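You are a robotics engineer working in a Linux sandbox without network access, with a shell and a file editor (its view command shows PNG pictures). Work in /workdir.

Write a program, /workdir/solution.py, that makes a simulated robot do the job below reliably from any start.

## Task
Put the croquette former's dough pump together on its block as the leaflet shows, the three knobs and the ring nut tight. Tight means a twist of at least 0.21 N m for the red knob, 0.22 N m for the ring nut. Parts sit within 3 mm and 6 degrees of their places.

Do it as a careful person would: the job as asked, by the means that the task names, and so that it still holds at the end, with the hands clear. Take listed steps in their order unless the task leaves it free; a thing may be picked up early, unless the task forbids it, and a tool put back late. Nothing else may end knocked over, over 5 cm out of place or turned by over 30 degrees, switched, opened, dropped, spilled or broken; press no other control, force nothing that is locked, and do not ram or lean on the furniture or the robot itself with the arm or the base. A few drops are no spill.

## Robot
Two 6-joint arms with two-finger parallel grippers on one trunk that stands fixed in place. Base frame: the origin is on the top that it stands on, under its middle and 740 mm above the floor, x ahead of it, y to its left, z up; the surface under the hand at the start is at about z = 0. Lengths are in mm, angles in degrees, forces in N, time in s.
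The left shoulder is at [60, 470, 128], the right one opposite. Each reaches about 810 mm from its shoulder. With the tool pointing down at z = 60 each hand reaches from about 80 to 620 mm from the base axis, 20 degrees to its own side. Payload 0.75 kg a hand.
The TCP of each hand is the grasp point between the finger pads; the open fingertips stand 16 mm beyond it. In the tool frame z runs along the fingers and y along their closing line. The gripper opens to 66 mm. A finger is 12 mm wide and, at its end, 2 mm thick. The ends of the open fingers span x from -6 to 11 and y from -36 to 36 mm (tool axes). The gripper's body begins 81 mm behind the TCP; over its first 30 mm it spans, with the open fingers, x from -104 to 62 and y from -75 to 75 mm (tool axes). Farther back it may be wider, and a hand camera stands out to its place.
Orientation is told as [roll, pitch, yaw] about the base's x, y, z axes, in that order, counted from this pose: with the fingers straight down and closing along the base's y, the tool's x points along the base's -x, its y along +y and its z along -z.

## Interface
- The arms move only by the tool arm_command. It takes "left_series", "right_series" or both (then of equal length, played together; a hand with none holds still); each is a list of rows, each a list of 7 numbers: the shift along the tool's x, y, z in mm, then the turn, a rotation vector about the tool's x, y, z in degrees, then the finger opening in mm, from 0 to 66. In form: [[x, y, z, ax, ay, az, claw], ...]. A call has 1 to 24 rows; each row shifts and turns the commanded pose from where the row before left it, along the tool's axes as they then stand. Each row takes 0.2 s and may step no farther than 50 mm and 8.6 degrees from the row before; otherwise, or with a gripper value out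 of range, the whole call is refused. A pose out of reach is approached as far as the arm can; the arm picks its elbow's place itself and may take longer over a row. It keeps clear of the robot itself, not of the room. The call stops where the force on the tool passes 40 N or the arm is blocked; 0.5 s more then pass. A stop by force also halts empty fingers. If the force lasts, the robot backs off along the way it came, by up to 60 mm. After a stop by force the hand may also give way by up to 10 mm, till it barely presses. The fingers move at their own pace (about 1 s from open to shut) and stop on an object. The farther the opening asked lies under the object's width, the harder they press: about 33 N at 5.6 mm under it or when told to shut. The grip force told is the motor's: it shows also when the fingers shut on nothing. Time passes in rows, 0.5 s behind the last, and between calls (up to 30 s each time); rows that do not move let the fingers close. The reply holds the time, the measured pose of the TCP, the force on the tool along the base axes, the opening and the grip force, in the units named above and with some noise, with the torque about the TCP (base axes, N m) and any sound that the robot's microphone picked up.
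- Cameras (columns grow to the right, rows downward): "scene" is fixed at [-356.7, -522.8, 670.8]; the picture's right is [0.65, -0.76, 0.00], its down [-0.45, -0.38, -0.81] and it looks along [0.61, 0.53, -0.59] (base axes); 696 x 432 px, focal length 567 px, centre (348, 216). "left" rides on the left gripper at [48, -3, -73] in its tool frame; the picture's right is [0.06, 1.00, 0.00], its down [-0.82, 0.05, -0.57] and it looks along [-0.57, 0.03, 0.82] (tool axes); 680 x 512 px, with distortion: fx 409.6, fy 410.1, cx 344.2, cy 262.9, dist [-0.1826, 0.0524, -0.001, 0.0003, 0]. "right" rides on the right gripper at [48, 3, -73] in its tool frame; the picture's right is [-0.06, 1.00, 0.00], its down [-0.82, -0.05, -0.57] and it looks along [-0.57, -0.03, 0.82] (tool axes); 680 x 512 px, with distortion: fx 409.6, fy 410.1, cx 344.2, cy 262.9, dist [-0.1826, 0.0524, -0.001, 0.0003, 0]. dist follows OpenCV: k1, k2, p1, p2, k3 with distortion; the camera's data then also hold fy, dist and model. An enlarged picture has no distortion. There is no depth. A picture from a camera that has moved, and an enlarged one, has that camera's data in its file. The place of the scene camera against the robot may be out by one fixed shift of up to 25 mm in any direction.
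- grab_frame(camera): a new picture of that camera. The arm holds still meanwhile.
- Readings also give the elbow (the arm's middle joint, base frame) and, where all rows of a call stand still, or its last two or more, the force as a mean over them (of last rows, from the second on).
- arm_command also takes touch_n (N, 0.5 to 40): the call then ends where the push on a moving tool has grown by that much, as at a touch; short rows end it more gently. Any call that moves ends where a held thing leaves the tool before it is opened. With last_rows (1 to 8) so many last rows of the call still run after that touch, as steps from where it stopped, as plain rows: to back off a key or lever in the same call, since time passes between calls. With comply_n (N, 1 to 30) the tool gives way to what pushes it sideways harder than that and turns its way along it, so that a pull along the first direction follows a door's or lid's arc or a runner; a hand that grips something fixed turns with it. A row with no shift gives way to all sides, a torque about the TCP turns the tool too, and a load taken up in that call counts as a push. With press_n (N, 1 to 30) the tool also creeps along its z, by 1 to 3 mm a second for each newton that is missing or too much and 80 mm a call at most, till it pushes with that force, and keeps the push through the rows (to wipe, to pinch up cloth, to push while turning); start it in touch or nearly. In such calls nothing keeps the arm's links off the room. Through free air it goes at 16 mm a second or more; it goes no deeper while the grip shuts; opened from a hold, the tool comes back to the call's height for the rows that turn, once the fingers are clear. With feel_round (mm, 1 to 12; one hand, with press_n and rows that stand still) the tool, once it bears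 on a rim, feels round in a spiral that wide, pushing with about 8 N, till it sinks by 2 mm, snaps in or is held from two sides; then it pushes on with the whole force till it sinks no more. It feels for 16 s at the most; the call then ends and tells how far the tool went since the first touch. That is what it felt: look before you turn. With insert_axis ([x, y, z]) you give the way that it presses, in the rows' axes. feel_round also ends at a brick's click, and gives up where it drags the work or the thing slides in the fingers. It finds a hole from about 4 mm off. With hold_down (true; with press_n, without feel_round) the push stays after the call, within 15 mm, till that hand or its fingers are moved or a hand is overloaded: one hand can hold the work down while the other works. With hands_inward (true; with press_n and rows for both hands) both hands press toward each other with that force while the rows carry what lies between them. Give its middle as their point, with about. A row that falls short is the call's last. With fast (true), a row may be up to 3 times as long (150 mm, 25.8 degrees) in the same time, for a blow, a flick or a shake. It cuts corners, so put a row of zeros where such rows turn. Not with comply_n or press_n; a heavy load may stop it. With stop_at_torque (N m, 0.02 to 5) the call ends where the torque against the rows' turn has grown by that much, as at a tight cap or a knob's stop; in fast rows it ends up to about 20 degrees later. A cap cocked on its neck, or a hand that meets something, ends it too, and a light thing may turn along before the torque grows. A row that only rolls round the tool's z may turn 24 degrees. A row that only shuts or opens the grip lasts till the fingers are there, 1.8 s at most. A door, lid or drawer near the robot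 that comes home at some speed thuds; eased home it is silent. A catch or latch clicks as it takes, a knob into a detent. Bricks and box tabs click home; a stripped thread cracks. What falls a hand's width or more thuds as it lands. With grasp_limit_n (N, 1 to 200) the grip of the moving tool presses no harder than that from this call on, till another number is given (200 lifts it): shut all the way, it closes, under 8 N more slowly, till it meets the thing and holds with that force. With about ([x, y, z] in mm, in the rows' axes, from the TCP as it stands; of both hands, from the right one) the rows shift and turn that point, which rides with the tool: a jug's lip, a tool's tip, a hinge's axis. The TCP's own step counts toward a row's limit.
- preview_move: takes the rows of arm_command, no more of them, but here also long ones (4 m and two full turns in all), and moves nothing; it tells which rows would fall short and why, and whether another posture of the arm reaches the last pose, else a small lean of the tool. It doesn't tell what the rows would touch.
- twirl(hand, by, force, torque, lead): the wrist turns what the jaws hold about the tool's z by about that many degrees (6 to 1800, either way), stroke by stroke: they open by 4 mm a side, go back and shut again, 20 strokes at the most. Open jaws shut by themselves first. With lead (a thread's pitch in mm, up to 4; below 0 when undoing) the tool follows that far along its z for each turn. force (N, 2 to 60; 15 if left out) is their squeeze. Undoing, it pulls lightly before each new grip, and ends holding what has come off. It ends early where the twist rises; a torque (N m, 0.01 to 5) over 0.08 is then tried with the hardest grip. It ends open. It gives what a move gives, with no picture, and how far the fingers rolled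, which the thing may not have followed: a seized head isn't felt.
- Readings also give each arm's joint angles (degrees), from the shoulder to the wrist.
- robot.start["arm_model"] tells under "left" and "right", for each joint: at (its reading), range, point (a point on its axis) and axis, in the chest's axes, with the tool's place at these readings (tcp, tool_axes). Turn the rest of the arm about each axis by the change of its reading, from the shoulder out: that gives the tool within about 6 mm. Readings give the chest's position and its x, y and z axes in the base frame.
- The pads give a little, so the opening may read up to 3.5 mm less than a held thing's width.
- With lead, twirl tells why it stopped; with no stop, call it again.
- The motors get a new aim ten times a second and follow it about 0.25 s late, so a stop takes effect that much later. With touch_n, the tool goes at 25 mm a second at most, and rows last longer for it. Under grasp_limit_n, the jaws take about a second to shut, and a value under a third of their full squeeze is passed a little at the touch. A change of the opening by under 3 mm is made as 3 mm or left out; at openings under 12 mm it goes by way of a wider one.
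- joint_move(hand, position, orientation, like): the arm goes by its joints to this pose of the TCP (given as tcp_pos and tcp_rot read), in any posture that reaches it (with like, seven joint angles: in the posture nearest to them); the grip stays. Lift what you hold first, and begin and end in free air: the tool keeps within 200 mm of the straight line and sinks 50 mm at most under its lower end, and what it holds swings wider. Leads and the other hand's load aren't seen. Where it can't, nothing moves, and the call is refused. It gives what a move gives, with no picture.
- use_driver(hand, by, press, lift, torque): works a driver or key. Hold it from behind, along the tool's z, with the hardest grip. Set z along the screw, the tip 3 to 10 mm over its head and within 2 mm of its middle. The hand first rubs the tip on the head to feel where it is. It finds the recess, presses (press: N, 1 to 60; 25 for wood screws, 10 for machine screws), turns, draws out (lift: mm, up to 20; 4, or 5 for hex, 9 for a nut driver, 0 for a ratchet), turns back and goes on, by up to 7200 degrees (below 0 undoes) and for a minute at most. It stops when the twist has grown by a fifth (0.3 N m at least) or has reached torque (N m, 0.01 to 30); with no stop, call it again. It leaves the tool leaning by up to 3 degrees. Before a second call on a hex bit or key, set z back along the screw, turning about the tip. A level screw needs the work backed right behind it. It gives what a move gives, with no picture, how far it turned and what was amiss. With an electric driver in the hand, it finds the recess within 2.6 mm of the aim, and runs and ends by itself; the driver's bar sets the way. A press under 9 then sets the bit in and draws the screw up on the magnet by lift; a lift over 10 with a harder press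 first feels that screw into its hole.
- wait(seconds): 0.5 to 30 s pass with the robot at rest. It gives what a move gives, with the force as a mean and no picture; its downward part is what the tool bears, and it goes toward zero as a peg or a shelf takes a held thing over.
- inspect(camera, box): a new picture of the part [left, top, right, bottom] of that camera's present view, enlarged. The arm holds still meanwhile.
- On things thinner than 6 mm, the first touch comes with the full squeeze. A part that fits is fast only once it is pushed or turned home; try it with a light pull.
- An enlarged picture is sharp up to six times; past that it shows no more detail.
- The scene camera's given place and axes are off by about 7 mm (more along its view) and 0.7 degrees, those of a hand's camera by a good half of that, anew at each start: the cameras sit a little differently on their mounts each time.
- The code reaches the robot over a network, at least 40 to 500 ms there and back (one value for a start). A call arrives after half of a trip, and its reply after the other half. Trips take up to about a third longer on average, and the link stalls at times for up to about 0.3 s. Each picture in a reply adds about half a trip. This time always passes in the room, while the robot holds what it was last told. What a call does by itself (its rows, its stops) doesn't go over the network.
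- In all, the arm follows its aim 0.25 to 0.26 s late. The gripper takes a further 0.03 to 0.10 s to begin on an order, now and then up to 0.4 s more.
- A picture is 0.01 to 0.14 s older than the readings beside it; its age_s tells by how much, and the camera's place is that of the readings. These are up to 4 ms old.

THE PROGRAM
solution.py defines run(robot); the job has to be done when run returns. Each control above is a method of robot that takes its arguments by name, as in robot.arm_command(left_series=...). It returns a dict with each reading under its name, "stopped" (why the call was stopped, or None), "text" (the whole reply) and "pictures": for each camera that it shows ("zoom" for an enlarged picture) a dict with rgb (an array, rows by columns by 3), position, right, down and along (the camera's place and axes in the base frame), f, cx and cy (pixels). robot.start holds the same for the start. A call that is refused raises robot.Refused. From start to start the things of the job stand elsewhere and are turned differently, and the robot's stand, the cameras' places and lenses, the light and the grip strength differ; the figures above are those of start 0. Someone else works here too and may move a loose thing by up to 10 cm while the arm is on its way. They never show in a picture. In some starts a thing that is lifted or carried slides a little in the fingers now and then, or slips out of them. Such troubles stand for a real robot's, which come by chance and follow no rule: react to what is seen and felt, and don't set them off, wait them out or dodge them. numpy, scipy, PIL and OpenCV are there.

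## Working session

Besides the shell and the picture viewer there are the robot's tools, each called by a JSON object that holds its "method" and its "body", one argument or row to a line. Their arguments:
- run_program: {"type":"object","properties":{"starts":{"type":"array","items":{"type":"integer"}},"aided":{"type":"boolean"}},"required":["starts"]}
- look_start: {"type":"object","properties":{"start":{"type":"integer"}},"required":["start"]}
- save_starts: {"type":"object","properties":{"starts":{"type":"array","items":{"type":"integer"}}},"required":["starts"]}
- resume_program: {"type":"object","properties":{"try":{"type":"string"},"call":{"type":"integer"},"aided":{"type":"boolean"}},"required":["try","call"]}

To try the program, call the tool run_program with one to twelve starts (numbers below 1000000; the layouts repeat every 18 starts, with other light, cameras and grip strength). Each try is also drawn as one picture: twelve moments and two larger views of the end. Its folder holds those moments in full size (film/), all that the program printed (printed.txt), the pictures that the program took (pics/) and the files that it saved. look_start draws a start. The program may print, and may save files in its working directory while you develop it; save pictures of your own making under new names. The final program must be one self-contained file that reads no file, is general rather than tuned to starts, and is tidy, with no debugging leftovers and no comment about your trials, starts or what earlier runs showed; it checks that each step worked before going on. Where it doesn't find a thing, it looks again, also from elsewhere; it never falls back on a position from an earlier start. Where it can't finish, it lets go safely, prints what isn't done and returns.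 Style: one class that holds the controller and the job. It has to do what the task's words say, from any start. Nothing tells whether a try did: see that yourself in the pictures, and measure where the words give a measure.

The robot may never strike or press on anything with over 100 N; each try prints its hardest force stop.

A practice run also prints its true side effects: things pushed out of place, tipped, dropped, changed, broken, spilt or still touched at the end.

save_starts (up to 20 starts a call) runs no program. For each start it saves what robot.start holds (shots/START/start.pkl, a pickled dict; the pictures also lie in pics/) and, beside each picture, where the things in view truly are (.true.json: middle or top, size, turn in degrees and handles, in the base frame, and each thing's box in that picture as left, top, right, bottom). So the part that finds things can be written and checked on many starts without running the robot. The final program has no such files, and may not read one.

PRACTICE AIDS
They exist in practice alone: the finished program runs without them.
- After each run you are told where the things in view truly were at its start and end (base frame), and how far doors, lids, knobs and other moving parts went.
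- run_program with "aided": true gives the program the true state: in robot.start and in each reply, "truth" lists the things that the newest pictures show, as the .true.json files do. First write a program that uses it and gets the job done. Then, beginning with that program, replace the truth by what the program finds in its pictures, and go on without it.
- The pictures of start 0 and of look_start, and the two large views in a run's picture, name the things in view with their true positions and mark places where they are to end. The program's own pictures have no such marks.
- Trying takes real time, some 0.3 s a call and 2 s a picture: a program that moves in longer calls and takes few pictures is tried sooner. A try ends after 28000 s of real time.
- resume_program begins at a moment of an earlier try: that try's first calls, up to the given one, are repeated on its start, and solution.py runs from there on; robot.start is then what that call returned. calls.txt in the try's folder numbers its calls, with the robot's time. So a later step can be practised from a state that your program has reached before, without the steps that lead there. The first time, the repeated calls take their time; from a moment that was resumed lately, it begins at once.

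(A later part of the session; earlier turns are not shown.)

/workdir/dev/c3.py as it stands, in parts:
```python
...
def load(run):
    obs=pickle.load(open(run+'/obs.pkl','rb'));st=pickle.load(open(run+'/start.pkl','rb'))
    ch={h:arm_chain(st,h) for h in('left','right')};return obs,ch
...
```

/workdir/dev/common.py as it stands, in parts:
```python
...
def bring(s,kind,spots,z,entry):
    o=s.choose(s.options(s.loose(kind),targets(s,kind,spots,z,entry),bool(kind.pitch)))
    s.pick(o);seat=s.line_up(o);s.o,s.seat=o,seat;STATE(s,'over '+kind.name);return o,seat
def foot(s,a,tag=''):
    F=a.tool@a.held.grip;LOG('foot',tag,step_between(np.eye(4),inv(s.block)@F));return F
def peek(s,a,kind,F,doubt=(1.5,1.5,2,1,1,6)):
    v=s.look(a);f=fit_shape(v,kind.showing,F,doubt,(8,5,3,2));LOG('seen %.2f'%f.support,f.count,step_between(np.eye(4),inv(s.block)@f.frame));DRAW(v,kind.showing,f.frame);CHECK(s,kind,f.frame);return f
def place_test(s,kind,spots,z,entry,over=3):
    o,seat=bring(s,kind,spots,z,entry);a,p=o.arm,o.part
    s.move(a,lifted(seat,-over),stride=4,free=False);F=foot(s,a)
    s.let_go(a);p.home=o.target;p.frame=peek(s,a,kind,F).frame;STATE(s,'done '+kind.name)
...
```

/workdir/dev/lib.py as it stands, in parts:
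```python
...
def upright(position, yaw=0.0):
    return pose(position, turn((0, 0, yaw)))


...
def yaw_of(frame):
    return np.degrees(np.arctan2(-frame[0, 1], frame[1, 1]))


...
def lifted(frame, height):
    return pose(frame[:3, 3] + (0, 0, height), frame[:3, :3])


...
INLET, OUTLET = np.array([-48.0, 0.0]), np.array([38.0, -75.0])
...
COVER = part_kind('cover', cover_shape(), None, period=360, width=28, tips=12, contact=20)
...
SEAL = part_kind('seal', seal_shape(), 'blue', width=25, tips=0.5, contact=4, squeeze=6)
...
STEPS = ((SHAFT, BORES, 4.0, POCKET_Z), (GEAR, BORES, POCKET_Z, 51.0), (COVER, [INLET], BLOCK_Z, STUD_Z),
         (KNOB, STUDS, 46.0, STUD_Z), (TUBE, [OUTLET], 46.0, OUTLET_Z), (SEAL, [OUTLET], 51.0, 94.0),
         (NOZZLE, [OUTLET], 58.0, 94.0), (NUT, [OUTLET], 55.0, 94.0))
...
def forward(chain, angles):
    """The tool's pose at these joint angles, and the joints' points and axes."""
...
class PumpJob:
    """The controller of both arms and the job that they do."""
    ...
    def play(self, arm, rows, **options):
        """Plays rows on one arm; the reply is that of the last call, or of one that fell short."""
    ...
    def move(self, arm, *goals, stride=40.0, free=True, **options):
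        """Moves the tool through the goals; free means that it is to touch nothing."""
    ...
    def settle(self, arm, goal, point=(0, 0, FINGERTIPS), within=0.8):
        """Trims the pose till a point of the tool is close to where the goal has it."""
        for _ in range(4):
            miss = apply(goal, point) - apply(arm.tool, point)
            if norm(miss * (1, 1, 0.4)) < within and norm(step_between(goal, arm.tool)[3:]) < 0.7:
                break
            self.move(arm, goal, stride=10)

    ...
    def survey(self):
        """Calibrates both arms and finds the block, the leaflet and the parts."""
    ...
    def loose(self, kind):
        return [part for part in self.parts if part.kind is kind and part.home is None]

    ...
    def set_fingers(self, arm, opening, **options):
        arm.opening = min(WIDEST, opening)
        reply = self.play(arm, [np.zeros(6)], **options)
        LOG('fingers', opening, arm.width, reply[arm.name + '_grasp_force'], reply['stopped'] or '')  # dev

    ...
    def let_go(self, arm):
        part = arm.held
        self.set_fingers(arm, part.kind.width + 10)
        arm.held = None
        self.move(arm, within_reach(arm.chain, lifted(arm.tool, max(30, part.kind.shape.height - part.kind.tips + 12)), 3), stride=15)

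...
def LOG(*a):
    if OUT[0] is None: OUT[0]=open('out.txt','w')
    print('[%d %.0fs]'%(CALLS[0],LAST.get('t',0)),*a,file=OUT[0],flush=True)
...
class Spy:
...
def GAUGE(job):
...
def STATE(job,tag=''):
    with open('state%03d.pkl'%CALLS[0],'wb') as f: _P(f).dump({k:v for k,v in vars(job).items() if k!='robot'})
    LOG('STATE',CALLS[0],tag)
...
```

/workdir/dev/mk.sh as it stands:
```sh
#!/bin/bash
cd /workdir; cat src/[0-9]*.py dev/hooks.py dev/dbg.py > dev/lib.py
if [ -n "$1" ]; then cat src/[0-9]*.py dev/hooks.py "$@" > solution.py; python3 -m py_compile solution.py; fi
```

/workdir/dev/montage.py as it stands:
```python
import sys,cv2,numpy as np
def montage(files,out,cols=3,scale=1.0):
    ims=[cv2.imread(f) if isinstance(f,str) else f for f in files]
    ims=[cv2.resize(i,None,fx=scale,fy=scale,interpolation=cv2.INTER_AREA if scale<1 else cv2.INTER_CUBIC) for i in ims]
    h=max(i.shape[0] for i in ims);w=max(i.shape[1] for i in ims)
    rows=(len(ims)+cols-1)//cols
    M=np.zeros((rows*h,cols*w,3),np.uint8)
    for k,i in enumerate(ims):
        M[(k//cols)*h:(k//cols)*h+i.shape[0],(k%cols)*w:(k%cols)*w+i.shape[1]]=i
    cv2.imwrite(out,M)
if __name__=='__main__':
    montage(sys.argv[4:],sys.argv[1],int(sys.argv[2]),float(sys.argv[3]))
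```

```bash
cd /workdir; python3 - <<'E'
import pickle
d=pickle.load(open('runs/014_start1/v028.pkl','rb')) if 0 else None
import glob
f=sorted(glob.glob('runs/014_start1/v*.pkl'))[-1]
print([t for t in pickle.load(open(f,'rb'))['truth'] if 'knob' in t['name']])
E
cat runs/014_start1/printed.txt; sed -n '/STATE 38/,$p' runs/014_start5/out.txt | grep -v "preview\|picture\| move " | cut -c1-250 | sed "s/{'hand.*}//; s/left_//g; s/right_//g" | head -60; cd dev; python3 - <<'E'
import cv2,glob
from montage import montage
montage([cv2.imread(f'../runs/014_start4/o{n:03d}.jpg')[0:520,200:820] for n in(20,22,23,24,25,27,28,30,31,36) if glob.glob(f'../runs/014_start4/o{n:03d}.jpg')],'../view/a.png',4,0.65)
E
```

```text
[{'name': 'red knob', 'centre': [403.0, -130.0, 12.0], 'size': [30.0, 31.0, 23.0], 'yaw': -19.0, 'tilt': 0, 'foot_top_z': [0.0, 23.0]}, {'name': 'red knob', 'centre': [259.0, 118.0, 57.0], 'size': [30.0, 31.0, 23.0], 'yaw': -84.0, 'tilt': 0, 'foot_top_z': [46.0, 69.0]}, {'name': 'red knob', 'centre': [439.0, 309.0, 12.0], 'size': [30.0, 31.0, 23.0], 'yaw': -76.0, 'tilt': 0, 'foot_top_z': [0.0, 23.0]}]
ok
[38 68s] STATE 38 
[39 68s] chosen filling tube left cost 4.0 -105 -14 -60.0 [158.44  93.79   0.  ] [345.49 -72.23  46.  ]
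[41 89s] examine filling tube 0.88 258 [ 0.19  1.26  1.55 -0.32  0.12  1.43]
[45 94s] fingers 0 8.4 32.6 
[49 101s] load filling tube 0.92 171 [ 1.04 -0.23  0.05 -0.11 -0.76 -0.2 ] tool [346.2  -72.71 112.61]
[49 101s]   truth filling tube in block [ 38.36 -73.87  89.  ] [65.0, 114.0] yaw 45.0 tilt 1 est-true [-1.    0.25  2.73] est tilt 0.6
[49 101s] block here 0.91 239 [-0.4   0.66 -0.26  0.1   0.25 -0.33]
[49 101s] miss [ 0.17  0.86 -0.7  -0.48 -0.69  0.17]
[51 103s] STATE 51 over filling tube
[52 106s] foot  [ 38.   -75.48  47.66  -0.18   0.28  46.99]
[53 107s] fingers 20 20.6 0.1 
[55 109s] seen 0.64 186 [ 37.82 -75.73  47.96  -0.77   0.06  47.75]
[55 109s]   truth filling tube in block [ 38.36 -75.87  70.  ] [46.0, 94.0] yaw 44.0 tilt 0 est-true [-0.65  0.43  1.95] est tilt 0.7
[55 109s] STATE 55 done filling tube
[57 113s] chosen seal right cost 7.3 60 0 60.0 [ 158.78 -162.49    0.  ] [345.49 -72.23  64.5 ]
[59 117s] examine seal 0.77 217 [-0.71  0.66  3.86  0.15 -0.07 -0.4 ]
[62 123s] fingers 0 22.5 5.0 
[66 130s] load seal 0.47 97 [-1.35  0.29  0.79 -0.04  1.11  0.82] tool [347.3  -70.6  116.92]
[66 130s]   truth seal in block [ 39.36 -73.87 100.  ] [98.0, 103.0] yaw 5.0 tilt 1 est-true [-0.19  0.02  0.87] est tilt 1.2
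[66 130s] block here 0.86 375 [-0.61  0.33  0.25  0.11  0.2   0.07]
[66 130s] miss [ 1.42  0.87 -0.6  -1.07  0.47  0.04]
[69 134s] STATE 69 over seal
[70 137s] foot  [ 37.43 -74.04  65.01   0.18   0.38  -5.14]
[71 138s] fingers 35 35.5 0.0 
[73 140s] seen 0.41 114 [ 37.41 -74.68  65.47   0.37  -0.18  -5.71]
[73 140s]   truth seal in block [ 38.36 -74.87  55.  ] [52.0, 57.0] yaw 5.0 tilt 0 est-true [-0.96  0.17 12.97] est tilt 0.4
[73 140s] STATE 73 done seal
[74 140s] chosen nozzle right cost 5.3 75 0 45.0 [ 504.66 -187.17    0.  ] [345.49 -72.23  58.  ]
[76 144s] examine nozzle 0.68 269 [-1.38  0.99 -0.47  0.24 -0.04  3.68]
[79 148s] fingers 0 22.7 33.0 
[83 155s] load nozzle 0.75 164 [-0.91  0.35 -0.17 -0.22  0.34 -0.94] tool [346.7  -69.77 126.14]
[83 155s]   truth nozzle in block [ 37.36 -73.87 116.  ] [98.0, 134.0] yaw 38.0 tilt 0 est-true [ 0.5   0.36 -0.34] est tilt 0.3
[83 155s] block here 0.87 305 [ 0.03  0.57 -0.23  0.12  0.04 -0.02]
[83 155s] miss [-0.27  1.01 -0.93 -0.24  0.18 -0.09]
[84 156s] STATE 84 over nozzle
[85 160s] foot  [ 38.67 -74.49  56.96  -0.11  -0.21 -29.89]
[86 161s] fingers 34 33.6 0.0 
[88 163s] seen 0.75 291 [ 38.01 -74.98  57.88  -0.02   0.27 -29.15]
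[88 163s]   truth nozzle in block [ 38.36 -74.87  75.  ] [57.0, 93.0] yaw 39.0 tilt 0 est-true [-0.27 -0.13  0.88] est tilt 0.3
[88 163s] STATE 88 done nozzle
[89 163s] chosen ring nut right cost 0.8 15 0 60.0 [ 271.57 -387.06    0.  ] [345.49 -72.23  63.  ]
[91 168s] examine ring nut 0.77 320 [ 0.59  0.52 -1.09  0.04  0.02  0.98]
[95 174s] fingers 0 47.5 33.0 
[99 182s] load ring nut 0.68 227 [-0.97  0.29 -0.86 -0.06 -0.15 -2.79] tool [345.24 -72.81 118.24]
[99 182s]   truth ring nut in block [ 38.36 -74.87 108.  ] [100.0, 116.0] yaw 16.0 tilt 0 est-true [-0.12  0.7  -0.44] est tilt 0.1
[99 182s] block here 0.93 339 [-0.52  0.55  0.1   0.1   0.24  0.11]
[99 182s] miss [ 0.38  0.33  0.74 -0.07 -0.35 -0.37]
[101 184s] STATE 101 over ring nut
[102 189s] foot  [ 37.12 -75.67  61.89   0.31   0.17  54.28]
[103 189s] seen 0.43 142 [ 37.1  -75.86  63.47   0.26  -0.11  55.09]
[103 189s]   truth ring nut in block [ 38.36 -74.87  70.  ] [62.0, 78.0] yaw 21.0 tilt 0 est-true [-1.26 -1.03  1.47] est tilt 0.3
[103 189s] STATE 103 on thread
[104 229s] twirl  t: 228.6 | tcp_pos: [343.6, -82.2, 83.5] | force: [-1.3, -2.3, 0.1] | mean force: [-0.86, -1.67, -1.13] | wrist_torque: [0.02, -0.03, 0.06
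[104 229s] foot  [ 36.13 -76.58  62.56  -0.64   1.25  55.94]
[105 229s] seen 0.38 157 [ 36.98 -76.09  61.66  -0.17   0.05  53.57]
[105 229s]   truth ring nut in block [ 38.36 -74.87  69.  ] [61.0, 77.0] yaw 27.0 tilt 0 est-true [-1.38 -1.2   0.66] est tilt 0.2
[106 260s] twirl  t: 260.1 | tcp_pos: [344.3, -80.5, 79.3] | force: [1.3, 2.5, -0.4] | mean force: [1.42, 1.69, -0.34] | wrist_torque: [-0.02, 0.03, 0.0] | 
[106 260s] foot  [ 36.82 -74.83  58.37  -0.57   1.07  56.76]
[107 260s] seen 0.51 213 [ 37.99 -74.47  57.96   0.09   0.12  54.29]
[107 260s]   truth ring nut in block [ 38.36 -74.87  67.  ] [59.0, 75.0] yaw 28.0 tilt 0 est-true [-0.35  0.4  -1.04] est tilt 0.1
```

View /workdir/view/a.png

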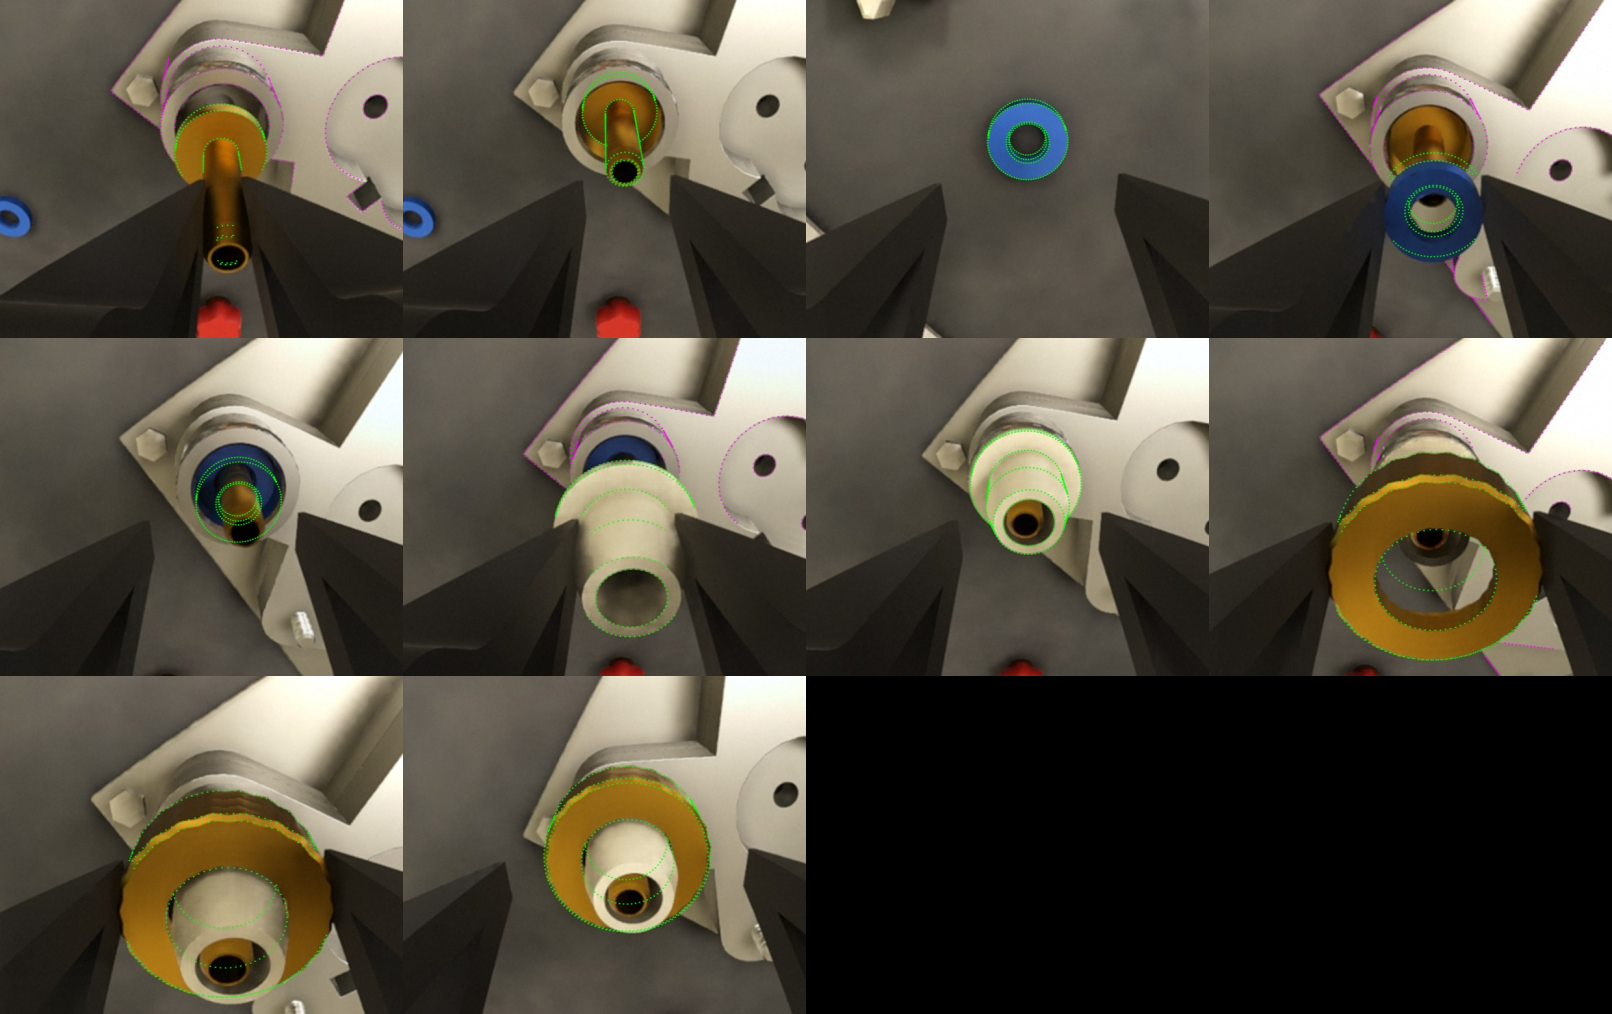

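```bash
cd /workdir; cat > dev/r5.py <<'E'
def roll(s,a,angle,step,tail=0,**k):
    n=int(np.ceil(abs(angle)/step));q0=a.angles[5];T0=a.tool
    sg=np.sign(forward(a.chain,a.angles)[2][5]@a.tool[:3,2])
    r=s.play(a,[(0,0,0,0,0,angle/n)]*n+[np.zeros(6)]*tail,**k)
    a.command=a.command+np.r_[0,0,0,0,0,sg*angle]
    if r['stopped']: a.command[5]=a.angles[5]
    LOG('roll',angle,'did %.1f'%((a.angles[5]-q0)*sg),'q6 %.1f'%a.angles[5],'shift',a.tool[:3,3]-T0[:3,3],'M',r[a.name+'_wrist_torque'],'F',r[a.name+'_force'],'w',a.width,r[a.name+'_grasp_force'],r['stopped'] or '',r['text'] if 'reach' in r['text'] else '')
    return r,(a.angles[5]-q0)*sg
def screw(s,step,rest,fast,top):
    kind,spots,z,entry=step
    o,seat=bring(s,kind,spots,rest,entry);a,p=o.arm,o.part
    s.move(a,lifted(seat,-3),stride=2,free=False);F=foot(s,a);peek(s,a,kind,F);STATE(s,'on thread')
    total=0;stroke=120
    for k in range(14):
        r,d=roll(s,a,stroke,fast,stop_at_torque=0.12);total+=d
        if r['stopped']: break
        s.set_fingers(a,kind.width+10);stroke=240;roll(s,a,-stroke,24)
        goal=lifted(seat,-total/360*kind.pitch-0.5);goal=goal@upright((0,0,0),yaw_of(goal)-yaw_of(a.tool))
        s.settle(a,goal,p.grip[:3,3],1.0)
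        if k%3==0: peek(s,a,kind,foot(s,a))
        s.set_fingers(a,0,grasp_limit_n=12)
    LOG('total',total);peek(s,a,kind,foot(s,a))
    s.set_fingers(a,kind.width+10);roll(s,a,-60,24);s.settle(a,goal@upright((0,0,0),yaw_of(goal)-yaw_of(a.tool)),p.grip[:3,3],1.0);s.set_fingers(a,0,grasp_limit_n=200);peek(s,a,kind,foot(s,a))
    for th in(0.25,0.3):
        r,d=roll(s,a,40,2,stop_at_torque=th);roll(s,a,0.001,1,2);peek(s,a,kind,foot(s,a))
    for k in range(top):
        r,d=roll(s,a,3,3,2)
        if k%5==4: peek(s,a,kind,foot(s,a))
    s.let_go(a);p.home=o.target;p.frame=peek(s,a,kind,F).frame
@guarded
def run(robot):
    s=PumpJob(Spy(robot));L,R=s.arms
    s.survey();GAUGE(s);LOG([(p.kind.name,*p.frame[:2,3].round().tolist()) for p in s.parts]);STATE(s)
    if abs(s.loose(COVER)[0].frame[0,3]-182)<10 or s.block[1,3]>30:
        place_test(s,*STEPS[2]);screw(s,STEPS[3],53.5,24,20);screw(s,STEPS[3],53.5,12,0)
    else:
        place_test(s,*STEPS[4]);place_test(s,SEAL,[OUTLET],64.5,94,1);place_test(s,*STEPS[6]);screw(s,STEPS[7],62.5,24,20)
E
bash dev/mk.sh dev/common.py dev/r5.py
```

```text
(no output)
```

{"method": "run_program", "body": {
  "starts": [2,3],
  "aided": true
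}}

```text
start 2: the program ran to its end; ended at 535 s after 279 calls; force stops 0; side effects: none; picture: runs/015_start2/film.png
truly, at the start (base frame, mm): pump gear middle [471.0, 59.0, 16.0], turned 14.0 degrees; pump gear middle [407.0, -184.0, 16.0], turned -32.0 degrees; pump cover middle [130.0, 169.0, 17.0], turned 94.0 degrees; filling tube middle [497.0, -393.0, 24.0], turned -72.0 degrees; nozzle seal middle [206.0, -435.0, 3.0], turned -151.0 degrees; dough nozzle middle [554.0, -181.0, 18.0], turned -71.0 degrees; red knob middle [483.0, -140.0, 12.0], turned 47.0 degrees; red knob middle [360.0, 454.0, 12.0], turned -28.0 degrees; red knob middle [291.0, 157.0, 12.0], turned 122.0 degrees; ring nut middle [415.0, -299.0, 8.0], turned 68.0 degrees; shaft block middle [203.0, -225.0, 10.0], turned -122.0 degrees; leaflet middle [658.0, 89.0, 133.0], turned -88.0 degrees
truly, at the end (base frame, mm): pump gear middle [471.0, 59.0, 16.0], turned 14.0 degrees; pump gear middle [407.0, -184.0, 16.0], turned -32.0 degrees; pump cover middle [304.0, 0.0, 55.0], turned -90.0 degrees; nozzle seal middle [206.0, -435.0, 3.0], turned -151.0 degrees; dough nozzle middle [554.0, -181.0, 18.0], turned -71.0 degrees; red knob middle [259.0, -68.0, 57.0], turned 58.0 degrees; red knob middle [357.0, 0.0, 57.0], turned -140.0 degrees; red knob middle [291.0, 157.0, 12.0], turned 122.0 degrees; ring nut middle [415.0, -299.0, 8.0], turned 68.0 degrees; shaft block middle [203.0, -225.0, 10.0], turned -122.0 degrees; leaflet middle [658.0, 89.0, 133.0], turned -88.0 degrees
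ok

start 3: the program ran to its end; ended at 455 s after 252 calls; force stops 0; side effects: none; picture: runs/015_start3/film.png
truly, at the start (base frame, mm): gear shaft middle [371.0, -106.0, 28.0], turned -77.0 degrees; pump gear middle [201.0, -206.0, 16.0], turned 174.0 degrees; gear shaft middle [385.0, -164.0, 28.0], turned -77.0 degrees; pump gear middle [478.0, -245.0, 16.0], turned -65.0 degrees; pump cover middle [218.0, 335.0, 17.0], turned 75.0 degrees; filling tube middle [407.0, 267.0, 24.0], turned -59.0 degrees; nozzle seal middle [457.0, -62.0, 3.0], turned 130.0 degrees; dough nozzle middle [389.0, -297.0, 18.0], turned 94.0 degrees; red knob middle [451.0, 91.0, 12.0], turned 78.0 degrees; red knob middle [432.0, 157.0, 12.0], turned -60.0 degrees; red knob middle [394.0, 59.0, 12.0], turned 124.0 degrees; ring nut middle [79.0, -320.0, 8.0], turned 12.0 degrees; shaft block middle [378.0, -135.0, 10.0], turned -77.0 degrees; leaflet middle [613.0, 34.0, 133.0], turned -88.0 degrees
truly, at the end (base frame, mm): gear shaft middle [371.0, -106.0, 28.0], turned -77.0 degrees; pump gear middle [201.0, -206.0, 16.0], turned 174.0 degrees; gear shaft middle [385.0, -164.0, 28.0], turned -77.0 degrees; pump gear middle [478.0, -245.0, 16.0], turned -65.0 degrees; pump cover middle [253.0, 51.0, 55.0], turned -90.0 degrees; filling tube middle [407.0, 267.0, 24.0], turned -59.0 degrees; nozzle seal middle [457.0, -62.0, 3.0], turned 130.0 degrees; dough nozzle middle [389.0, -297.0, 18.0], turned 94.0 degrees; red knob middle [451.0, 91.0, 12.0], turned 78.0 degrees; red knob middle [209.0, 118.0, 57.0], turned -78.0 degrees; red knob middle [307.0, 50.0, 57.0], turned 73.0 degrees; ring nut middle [79.0, -320.0, 8.0], turned 12.0 degrees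; shaft block middle [378.0, -135.0, 10.0], turned -77.0 degrees; leaflet middle [613.0, 34.0, 133.0], turned -88.0 degrees
ok
```

```bash
cd /workdir; for n in 2; do sed -n '/on thread/,$p' runs/015_start$n/out.txt | grep -v "preview\|picture\| move \|fingers\| foot " | cut -c1-260 | sed 's/est-true.*//; s/truth knob in block//' ; echo; done
```

```text
[77 166s] STATE 77 on thread
[78 169s] roll 120 did 120.2 q6 -123.3 shift [-0.41 -0.4  -0.71] M [-0.06, -0.16, 0.07] F [-3.5, 4.9, 4.1] w 29.2 32.9  
[80 173s] roll -240 did -239.1 q6 115.7 shift [  1.14   1.91 -13.63] M [-0.05, 0.0, -0.02] F [-0.2, -1.3, 0.0] w 40.3 0.1  
[84 178s] seen 0.52 126 [ 50.2    0.97  54.2    2.44  -7.65 119.28]
[84 178s]    [50.13 -0.25 65.  ] [53.0, 76.0] yaw 150.0 tilt 0 
[86 183s] roll 240 did 239.2 q6 -123.5 shift [ 0.89  0.43 -0.61] M [-0.11, -0.05, 0.01] F [-4.4, 7.0, 0.5] w 29.9 9.5  
[88 188s] roll -240 did -239.1 q6 114.9 shift [-0.   -1.92 -5.43] M [0.05, 0.05, 0.0] F [2.5, -4.0, 0.2] w 40.0 0.1  
[91 194s] roll 240 did 239.2 q6 -124.7 shift [-0.81 -0.71  1.02] M [0.12, 0.0, 0.08] F [3.2, -8.4, 0.5] w 29.9 10.0  
[93 200s] roll -240 did -239.2 q6 114.2 shift [0.51 0.2  2.53] M [-0.04, -0.03, -0.04] F [-0.6, 1.5, -0.7] w 40.0 0.0  
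[99 210s] roll 240 did 239.4 q6 -125.4 shift [ 1.64  1.19 -0.54] M [-0.03, -0.08, 0.1] F [2.0, -1.7, -6.7] w 29.9 9.3  
[101 215s] roll -240 did -239.2 q6 113.4 shift [-1.53 -1.8   5.04] M [0.05, -0.02, -0.03] F [1.6, -2.3, 0.1] w 40.0 0.0  
[106 220s] seen 0.52 128 [ 50.51   0.32  51.75   2.43  -7.81 117.57]
[106 220s]    [50.13 -0.25 62.  ] [51.0, 74.0] yaw 149.0 tilt 0 
[108 227s] roll 240 did 239.4 q6 -125.9 shift [-0.3   0.4  -1.42] M [0.07, -0.03, 0.07] F [-0.8, 0.4, 2.2] w 29.9 10.2  
[110 231s] roll -240 did -239.2 q6 112.9 shift [ 2.2  -1.8  -2.15] M [0.06, 0.02, -0.01] F [2.0, -3.1, 1.2] w 40.0 0.1  
[114 238s] roll 240 did 239.1 q6 -126.5 shift [0.   0.08 0.35] M [-0.02, -0.07, 0.06] F [1.5, -1.9, 0.8] w 29.9 9.3  
[116 242s] roll -240 did -238.6 q6 111.7 shift [-1.21  0.11  1.97] M [0.0, -0.04, -0.01] F [-1.5, 2.3, -0.9] w 40.0 0.1  
[121 252s] roll 240 did 239.6 q6 -128.3 shift [-0.22 -0.19  0.06] M [0.11, 0.01, 0.07] F [0.1, -0.2, 4.2] w 29.9 9.8  
[123 256s] roll -240 did -239.0 q6 110.5 shift [-1.2   0.3  -1.73] M [0.03, 0.02, -0.03] F [3.0, -2.7, 1.0] w 39.6 0.1  
[128 261s] seen 0.54 131 [ 50.52   0.71  49.06   2.31  -7.46 115.87]
[128 261s]    [50.13 -0.25 60.  ] [48.0, 71.0] yaw 146.0 tilt 0 
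[130 266s] roll 240 did 239.8 q6 -129.1 shift [ 0.31  0.4  -0.4 ] M [0.12, 0.01, 0.03] F [-0.2, -1.0, 4.1] w 29.9 10.0  
[132 271s] roll -240 did -239.3 q6 109.9 shift [ 0.9  -1.1  -0.46] M [0.02, 0.04, -0.02] F [-1.1, 0.7, -0.2] w 40.0 0.0  
[138 282s] roll 240 did 239.8 q6 -129.7 shift [ 0.11  0.1  -0.99] M [-0.1, -0.03, 0.06] F [-0.2, -1.4, 0.5] w 29.9 10.0  
[140 286s] roll -240 did -239.3 q6 109.5 shift [ 0.82  0.29 -0.24] M [0.05, -0.02, -0.02] F [4.0, -6.3, 0.6] w 40.0 0.1  
[146 295s] roll 240 did 142.9 q6 -33.3 shift [-0.72 -0.92  0.06] M [-0.03, -0.01, -0.26] F [-1.2, 3.0, 0.2] w 29.9 10.0 stopped in row 8 (left hand): the torque grew by the amount asked; the commanded pose is now the measured one 
[146 295s] total 2178.632209889863
[147 295s] seen 0.82 126 [ 50.09  -0.91  46.39  -0.89   0.77 -32.26]
[147 295s]    [50.13 -0.25 57.  ] [46.0, 69.0] yaw -122.0 tilt 0 
[149 299s] roll -60 did -59.9 q6 26.9 shift [ 0.29 -1.3   0.45] M [0.05, -0.01, -0.03] F [1.5, -1.8, 0.6] w 40.0 0.2  
[155 306s] seen 0.82 122 [50.83 -0.18 46.32  1.56 -1.58 29.4 ]
[155 306s]    [50.13 -0.25 57.  ] [46.0, 69.0] yaw -121.0 tilt 0 
[156 308s] roll 40 did 2.5 q6 24.3 shift [ 0.  -0.1  0.2] M [-0.12, 0.11, -0.35] F [-0.7, 4.2, 0.3] w 29.2 33.0 stopped in row 3 (left hand): the torque grew by the amount asked; the commanded pose is now the measured one 
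[157 309s] roll 0.001 did -0.4 q6 24.6 shift [ 0.  0. -0.] M [-0.21, 0.06, -0.17] F [-1.5, 3.0, 0.4] w 29.2 32.9  
[158 309s] seen 0.83 125 [50.88 -0.68 46.48  0.3  -0.99 28.71]
[158 309s]    [50.13 -0.25 57.  ] [46.0, 69.0] yaw -121.0 tilt 0 
[159 311s] roll 40 did 1.6 q6 23.0 shift [-0.1   0.    0.08] M [-0.14, 0.13, -0.35] F [-1.4, 4.1, 0.7] w 29.2 33.1 stopped in row 3 (left hand): the torque grew by the amount asked; the commanded pose is now the measured one 
[160 313s] roll 0.001 did -0.5 q6 23.5 shift [ 0.  0. -0.] M [-0.17, 0.02, -0.19] F [-1.8, 3.8, 0.6] w 29.2 32.9  
[161 313s] seen 0.83 125 [50.85 -0.64 46.59  0.55 -1.24 27.86]
[161 313s]    [50.13 -0.25 57.  ] [46.0, 69.0] yaw -122.0 tilt 0 
[162 314s] roll 3 did 1.6 q6 21.9 shift [-0.    0.1  -0.01] M [-0.21, -0.04, 0.38] F [-2.6, 2.4, 0.0] w 29.2 33.2  
[163 316s] roll 3 did 3.1 q6 18.8 shift [ 0. -0.  0.] M [-0.15, -0.06, 0.43] F [-2.9, 2.2, -0.4] w 29.2 33.0  
[164 317s] roll 3 did 2.6 q6 16.2 shift [-0.  -0.1 -0. ] M [-0.26, 0.03, 0.52] F [-2.1, 1.8, 0.4] w 29.2 33.4  
[165 319s] roll 3 did 3.0 q6 13.3 shift [-0.  0. -0.] M [-0.1, -0.16, 0.51] F [-3.2, 1.6, -0.2] w 29.2 33.5  
[166 320s] roll 3 did 3.0 q6 10.3 shift [-0.1  0.1 -0. ] M [-0.07, -0.13, 0.54] F [-3.0, 3.4, 0.6] w 29.2 33.3  
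[167 320s] seen 0.82 126 [50.85 -0.85 46.55 -0.23 -0.9  17.23]
[167 320s]    [50.13 -0.25 57.  ] [46.0, 69.0] yaw -133.0 tilt 0 
[168 322s] roll 3 did 2.9 q6 7.4 shift [-0.2   0.2   0.09] M [-0.12, -0.18, 0.62] F [-3.1, 3.6, -0.6] w 29.5 33.0  
[169 324s] roll 3 did 2.9 q6 4.5 shift [-0.1   0.1  -0.01] M [-0.03, -0.13, 0.6] F [-3.1, 1.3, 0.1] w 29.5 32.6  
[170 325s] roll 3 did 3.2 q6 1.3 shift [-0.39  0.6  -0.11] M [0.06, -0.06, 0.62] F [-1.6, -0.4, 1.0] w 29.9 33.4  
[171 327s] roll 3 did 3.0 q6 -1.7 shift [-0.    0.2  -0.11] M [0.04, 0.0, 0.62] F [-0.6, -2.2, 6.0] w 29.9 32.9  
[172 328s] roll 3 did 3.1 q6 -4.7 shift [-0.1   0.3   0.08] M [0.05, -0.17, 0.58] F [-3.5, 2.9, 1.7] w 30.2 33.1  
[173 328s] seen 0.34 54 [49.6   0.52 47.36 -0.12  0.23  1.92]
[173 328s]    [50.13 -0.25 57.  ] [46.0, 69.0] yaw -138.0 tilt 0 
[174 330s] roll 3 did 3.1 q6 -7.8 shift [-0.3   0.5   0.18] M [0.12, -0.24, 0.53] F [-4.7, 5.6, 2.0] w 30.2 32.6  
[175 332s] roll 3 did 3.1 q6 -10.9 shift [-0.09  0.8   0.18] M [0.03, -0.2, 0.47] F [-5.6, 6.3, 1.6] w 30.2 32.9  
[176 333s] roll 3 did 3.5 q6 -14.4 shift [ 0.3  -0.31 -0.17] M [0.27, 0.01, 0.3] F [0.6, -0.7, 6.1] w 30.6 32.9  
[177 334s] roll 3 did 2.9 q6 -17.3 shift [ 0.39 -0.8  -0.08] M [0.05, -0.04, 0.26] F [-3.7, 5.4, -0.5] w 30.2 33.0  
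[178 336s] roll 3 did 3.0 q6 -20.3 shift [ 0.1  -0.6  -0.07] M [0.16, -0.2, 0.24] F [-1.8, 0.2, 1.4] w 30.2 33.0  
[179 336s] seen 0.22 35 [ 50.06   0.93  48.45  -0.32   0.82 -13.7 ]
[179 336s]    [50.13 -0.25 57.  ] [46.0, 69.0] yaw -139.0 tilt 0 
[180 338s] roll 3 did 2.8 q6 -23.0 shift [-0.    0.2  -0.01] M [0.12, 0.01, 0.35] F [-0.1, -1.0, 0.5] w 30.2 33.2  
[181 339s] roll 3 did 2.9 q6 -25.9 shift [ 0.1  -0.61  0.03] M [0.2, 0.1, 0.45] F [0.7, -2.4, 2.8] w 30.2 33.0  
[182 341s] roll 3 did 2.9 q6 -28.8 shift [0.  0.3 0. ] M [0.17, 0.02, 0.53] F [2.2, -4.9, 6.1] w 30.2 33.1  
[183 342s] roll 3 did 3.1 q6 -31.9 shift [ 0.1  -0.19  0.08] M [0.03, -0.41, 0.45] F [-3.7, 4.5, -0.3] w 30.6 33.0  
[184 344s] roll 3 did 3.1 q6 -35.0 shift [-0.  -0.1  0. ] M [0.0, -0.41, 0.36] F [-4.7, 5.3, 0.1] w 30.6 33.2  
[185 344s] seen 0.21 34 [ 50.07   0.55  48.33  -0.06   1.82 -32.47]
[185 344s]    [50.13 -0.25 57.  ] [46.0, 69.0] yaw -140.0 tilt 0 
[188 348s] seen 0.39 105 [50.58 -0.13 51.44 -0.18  0.21  7.  ]
[188 348s]    [50.13 -0.25 57.  ] [46.0, 69.0] yaw -140.0 tilt 0 
[190 353s] chosen knob right cost 0.0 30 0 60.0 [ 490.17 -141.57    0.  ] [265.8  -68.16  53.5 ]
[192 358s] examine knob 0.79 193 [-0.59  0.56  0.56 -0.04 -0.16  1.38]
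[199 371s] load knob 0.81 134 [-1.89 -0.37  1.67  0.08 -0.7  -0.63] tool [266.27 -68.73  83.41]
[199 371s]    [-46.98 -68.08  70.  ] [58.0, 81.0] yaw 78.0 tilt 0 
[199 371s] block here 0.97 154 [ 0.23  0.09  0.12 -0.11 -0.07 -0.23]
[199 371s] miss [ 1.93  0.84 -2.91  0.56 -0.55  0.22]
[201 374s] load knob 0.81 134 [-0.02 -0.03  0.03  0.11  0.   -0.08] tool [264.19 -70.39  85.06]
[201 374s]    [-48.99 -70.08  71.  ] [59.0, 83.0] yaw 78.0 tilt 1 
[201 374s] block here 0.99 139 [ 0.44  0.09  0.38 -0.12 -0.04 -0.21]
[201 374s] miss [-0.58 -1.17 -1.63 -0.27 -0.2  -0.14]
[205 379s] STATE 205 over knob
[207 381s] seen 0.81 133 [-47.19 -66.97  52.56  -0.23  -0.99  48.29]
[207 381s]    [-47.98 -68.08  65.  ] [53.0, 77.0] yaw 78.0 tilt 0 
[207 381s] STATE 207 on thread
[208 385s] roll 120 did 119.2 q6 122.3 shift [ 0.26  2.   -0.35] M [0.24, -0.21, 0.05] F [2.5, 0.5, 1.2] w 30.2 32.9  
[210 390s] roll -240 did -239.0 q6 -115.9 shift [-0.42 -0.8  -1.23] M [0.02, 0.06, -0.04] F [-0.3, -1.5, 1.3] w 40.3 0.1  
[213 392s] seen 0.45 115 [-50.03 -67.51  51.26  -1.63  -2.11 166.64]
[213 392s]    [-47.98 -68.08  65.  ] [53.0, 76.0] yaw -41.0 tilt 0 
[215 402s] roll 240 did 240.0 q6 124.0 shift [ 1.78 -0.93 -0.45] M [0.04, -0.08, 0.08] F [-0.6, -3.0, 0.4] w 30.6 9.9  
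[217 406s] roll -240 did -239.2 q6 -114.9 shift [-0.7   0.21  0.01] M [0.03, -0.01, -0.05] F [-1.0, -2.4, -0.3] w 40.3 0.1  
[221 417s] roll 240 did 239.2 q6 124.5 shift [ 1.52 -0.81  0.22] M [0.12, -0.12, 0.06] F [2.9, 5.0, -0.3] w 29.5 9.8  
[223 422s] roll -240 did -238.8 q6 -114.2 shift [-0.57 -2.49  0.14] M [0.02, 0.02, -0.05] F [1.1, 2.8, -0.9] w 39.6 0.1  
[227 433s] roll 240 did 239.1 q6 125.1 shift [ 3.02 -1.71 -0.51] M [0.06, -0.15, 0.07] F [-0.2, -3.1, 1.2] w 29.5 10.3  
[229 437s] roll -240 did -239.0 q6 -113.5 shift [ 0.09 -0.3  -0.01] M [-0.02, 0.01, -0.07] F [0.1, 1.0, 0.4] w 39.6 0.1  
[231 438s] seen 0.27 69 [-51.53 -68.51  50.59   1.32   0.43 161.54]
[231 438s]    [-47.98 -68.08  62.  ] [51.0, 74.0] yaw -31.0 tilt 0 
[233 447s] roll 240 did 239.7 q6 126.6 shift [ 1.79 -0.63 -0.13] M [0.11, -0.06, 0.1] F [3.4, 4.3, 0.5] w 29.5 9.1  
[235 451s] roll -240 did -238.6 q6 -111.8 shift [-2.77 -1.65  0.05] M [0.04, 0.05, 0.03] F [1.7, 2.8, -0.1] w 39.6 0.0  
[241 463s] roll 240 did 239.1 q6 126.9 shift [ 1.4  -0.82 -0.72] M [-0.03, -0.02, 0.08] F [0.5, 0.0, 2.6] w 29.5 9.9  
[243 468s] roll -240 did -239.1 q6 -111.7 shift [-0.83 -0.3   0.07] M [-0.03, 0.03, -0.05] F [-0.6, -2.5, 0.6] w 39.6 0.1  
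[245 476s] roll 240 did 239.2 q6 127.0 shift [ 1.51 -1.01 -0.71] M [0.01, -0.03, 0.11] F [0.9, -1.2, 2.6] w 29.5 9.5  
[247 480s] roll -240 did -239.3 q6 -111.5 shift [-0.51 -0.39 -0.41] M [0.02, 0.02, -0.05] F [0.0, -0.2, 0.8] w 39.6 0.0  
[249 482s] seen 0.27 69 [-51.59 -67.74  47.01   1.86   0.09 161.88]
[249 482s]    [-47.98 -68.08  60.  ] [48.0, 71.0] yaw -32.0 tilt 0 
[251 489s] roll 240 did 239.3 q6 127.3 shift [0.21 0.11 0.11] M [-0.01, -0.09, 0.08] F [2.9, 5.5, 0.2] w 29.5 9.6  
[253 494s] roll -240 did -238.5 q6 -110.9 shift [-1.2  -3.67  0.31] M [0.01, 0.01, -0.03] F [0.5, 1.5, -0.4] w 39.6 0.1  
[256 502s] roll 240 did 239.3 q6 129.0 shift [ 3.1  -1.72 -0.74] M [0.05, 0.01, 0.1] F [-0.3, -4.5, 2.4] w 29.5 9.5  
[258 506s] roll -240 did -238.4 q6 -109.2 shift [-2.1   1.22  0.12] M [-0.03, 0.02, -0.02] F [-0.4, -1.2, 0.3] w 39.6 0.2  
[262 514s] roll 240 did 142.8 q6 33.8 shift [-1.24 -1.67 -0.13] M [-0.06, 0.06, -0.12] F [-0.8, -1.9, 1.1] w 30.2 11.0 stopped in row 14 (right hand): the torque grew by the amount asked; the commanded pose is now the measured one 
[262 514s] total 2176.93580483418
[263 514s] seen 0.37 63 [-48.56 -68.46  46.46  -0.37  -0.43  24.96]
[263 514s]    [-47.98 -68.08  57.  ] [46.0, 69.0] yaw 64.0 tilt 0 
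[265 517s] roll -60 did -59.7 q6 -26.5 shift [-0.31 -0.49 -0.01] M [0.0, -0.03, -0.02] F [0.3, 0.8, 0.7] w 40.0 0.1  
[270 524s] seen 0.42 64 [-47.92 -68.03  45.41   0.63  -0.24  82.64]
[270 524s]    [-47.98 -68.08  57.  ] [46.0, 69.0] yaw 64.0 tilt 0 
[271 526s] roll 40 did 3.9 q6 -22.3 shift [-0.09  0.    0.01] M [-0.13, -0.02, -0.25] F [0.0, 0.5, 2.3] w 29.2 32.8 stopped in row 3 (right hand): the torque grew by the amount asked; the commanded pose is now the measured one 
[272 527s] roll 0.001 did -0.3 q6 -22.6 shift [-0.   0.1 -0. ] M [-0.14, -0.3, -0.1] F [-0.2, 0.6, 1.8] w 29.2 33.0  
[273 527s] seen 0.39 60 [-47.63 -67.75  45.68  -0.07  -0.71  81.43]
[273 527s]    [-47.98 -68.08  57.  ] [46.0, 69.0] yaw 60.0 tilt 0 
[274 529s] roll 40 did 1.2 q6 -21.4 shift [-0.11 -0.   -0.01] M [-0.06, -0.02, -0.25] F [0.0, 0.4, 1.1] w 29.2 32.9 stopped in row 3 (right hand): the torque grew by the amount asked; the commanded pose is now the measured one 
[275 531s] roll 0.001 did -0.3 q6 -21.7 shift [-0. -0. -0.] M [-0.06, 0.18, -0.17] F [-0.6, 0.0, 2.4] w 29.2 33.4  
[276 531s] seen 0.36 54 [-47.76 -67.81  45.61   0.33  -0.6   79.05]
[276 531s]    [-47.98 -68.08  57.  ] [46.0, 69.0] yaw 58.0 tilt 0 
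[279 534s] seen 0.16 45 [-47.06 -66.71  48.21  -0.9   -0.6   45.52]
[279 534s]    [-47.98 -68.08  57.  ] [46.0, 69.0] yaw 58.0 tilt 0 
```

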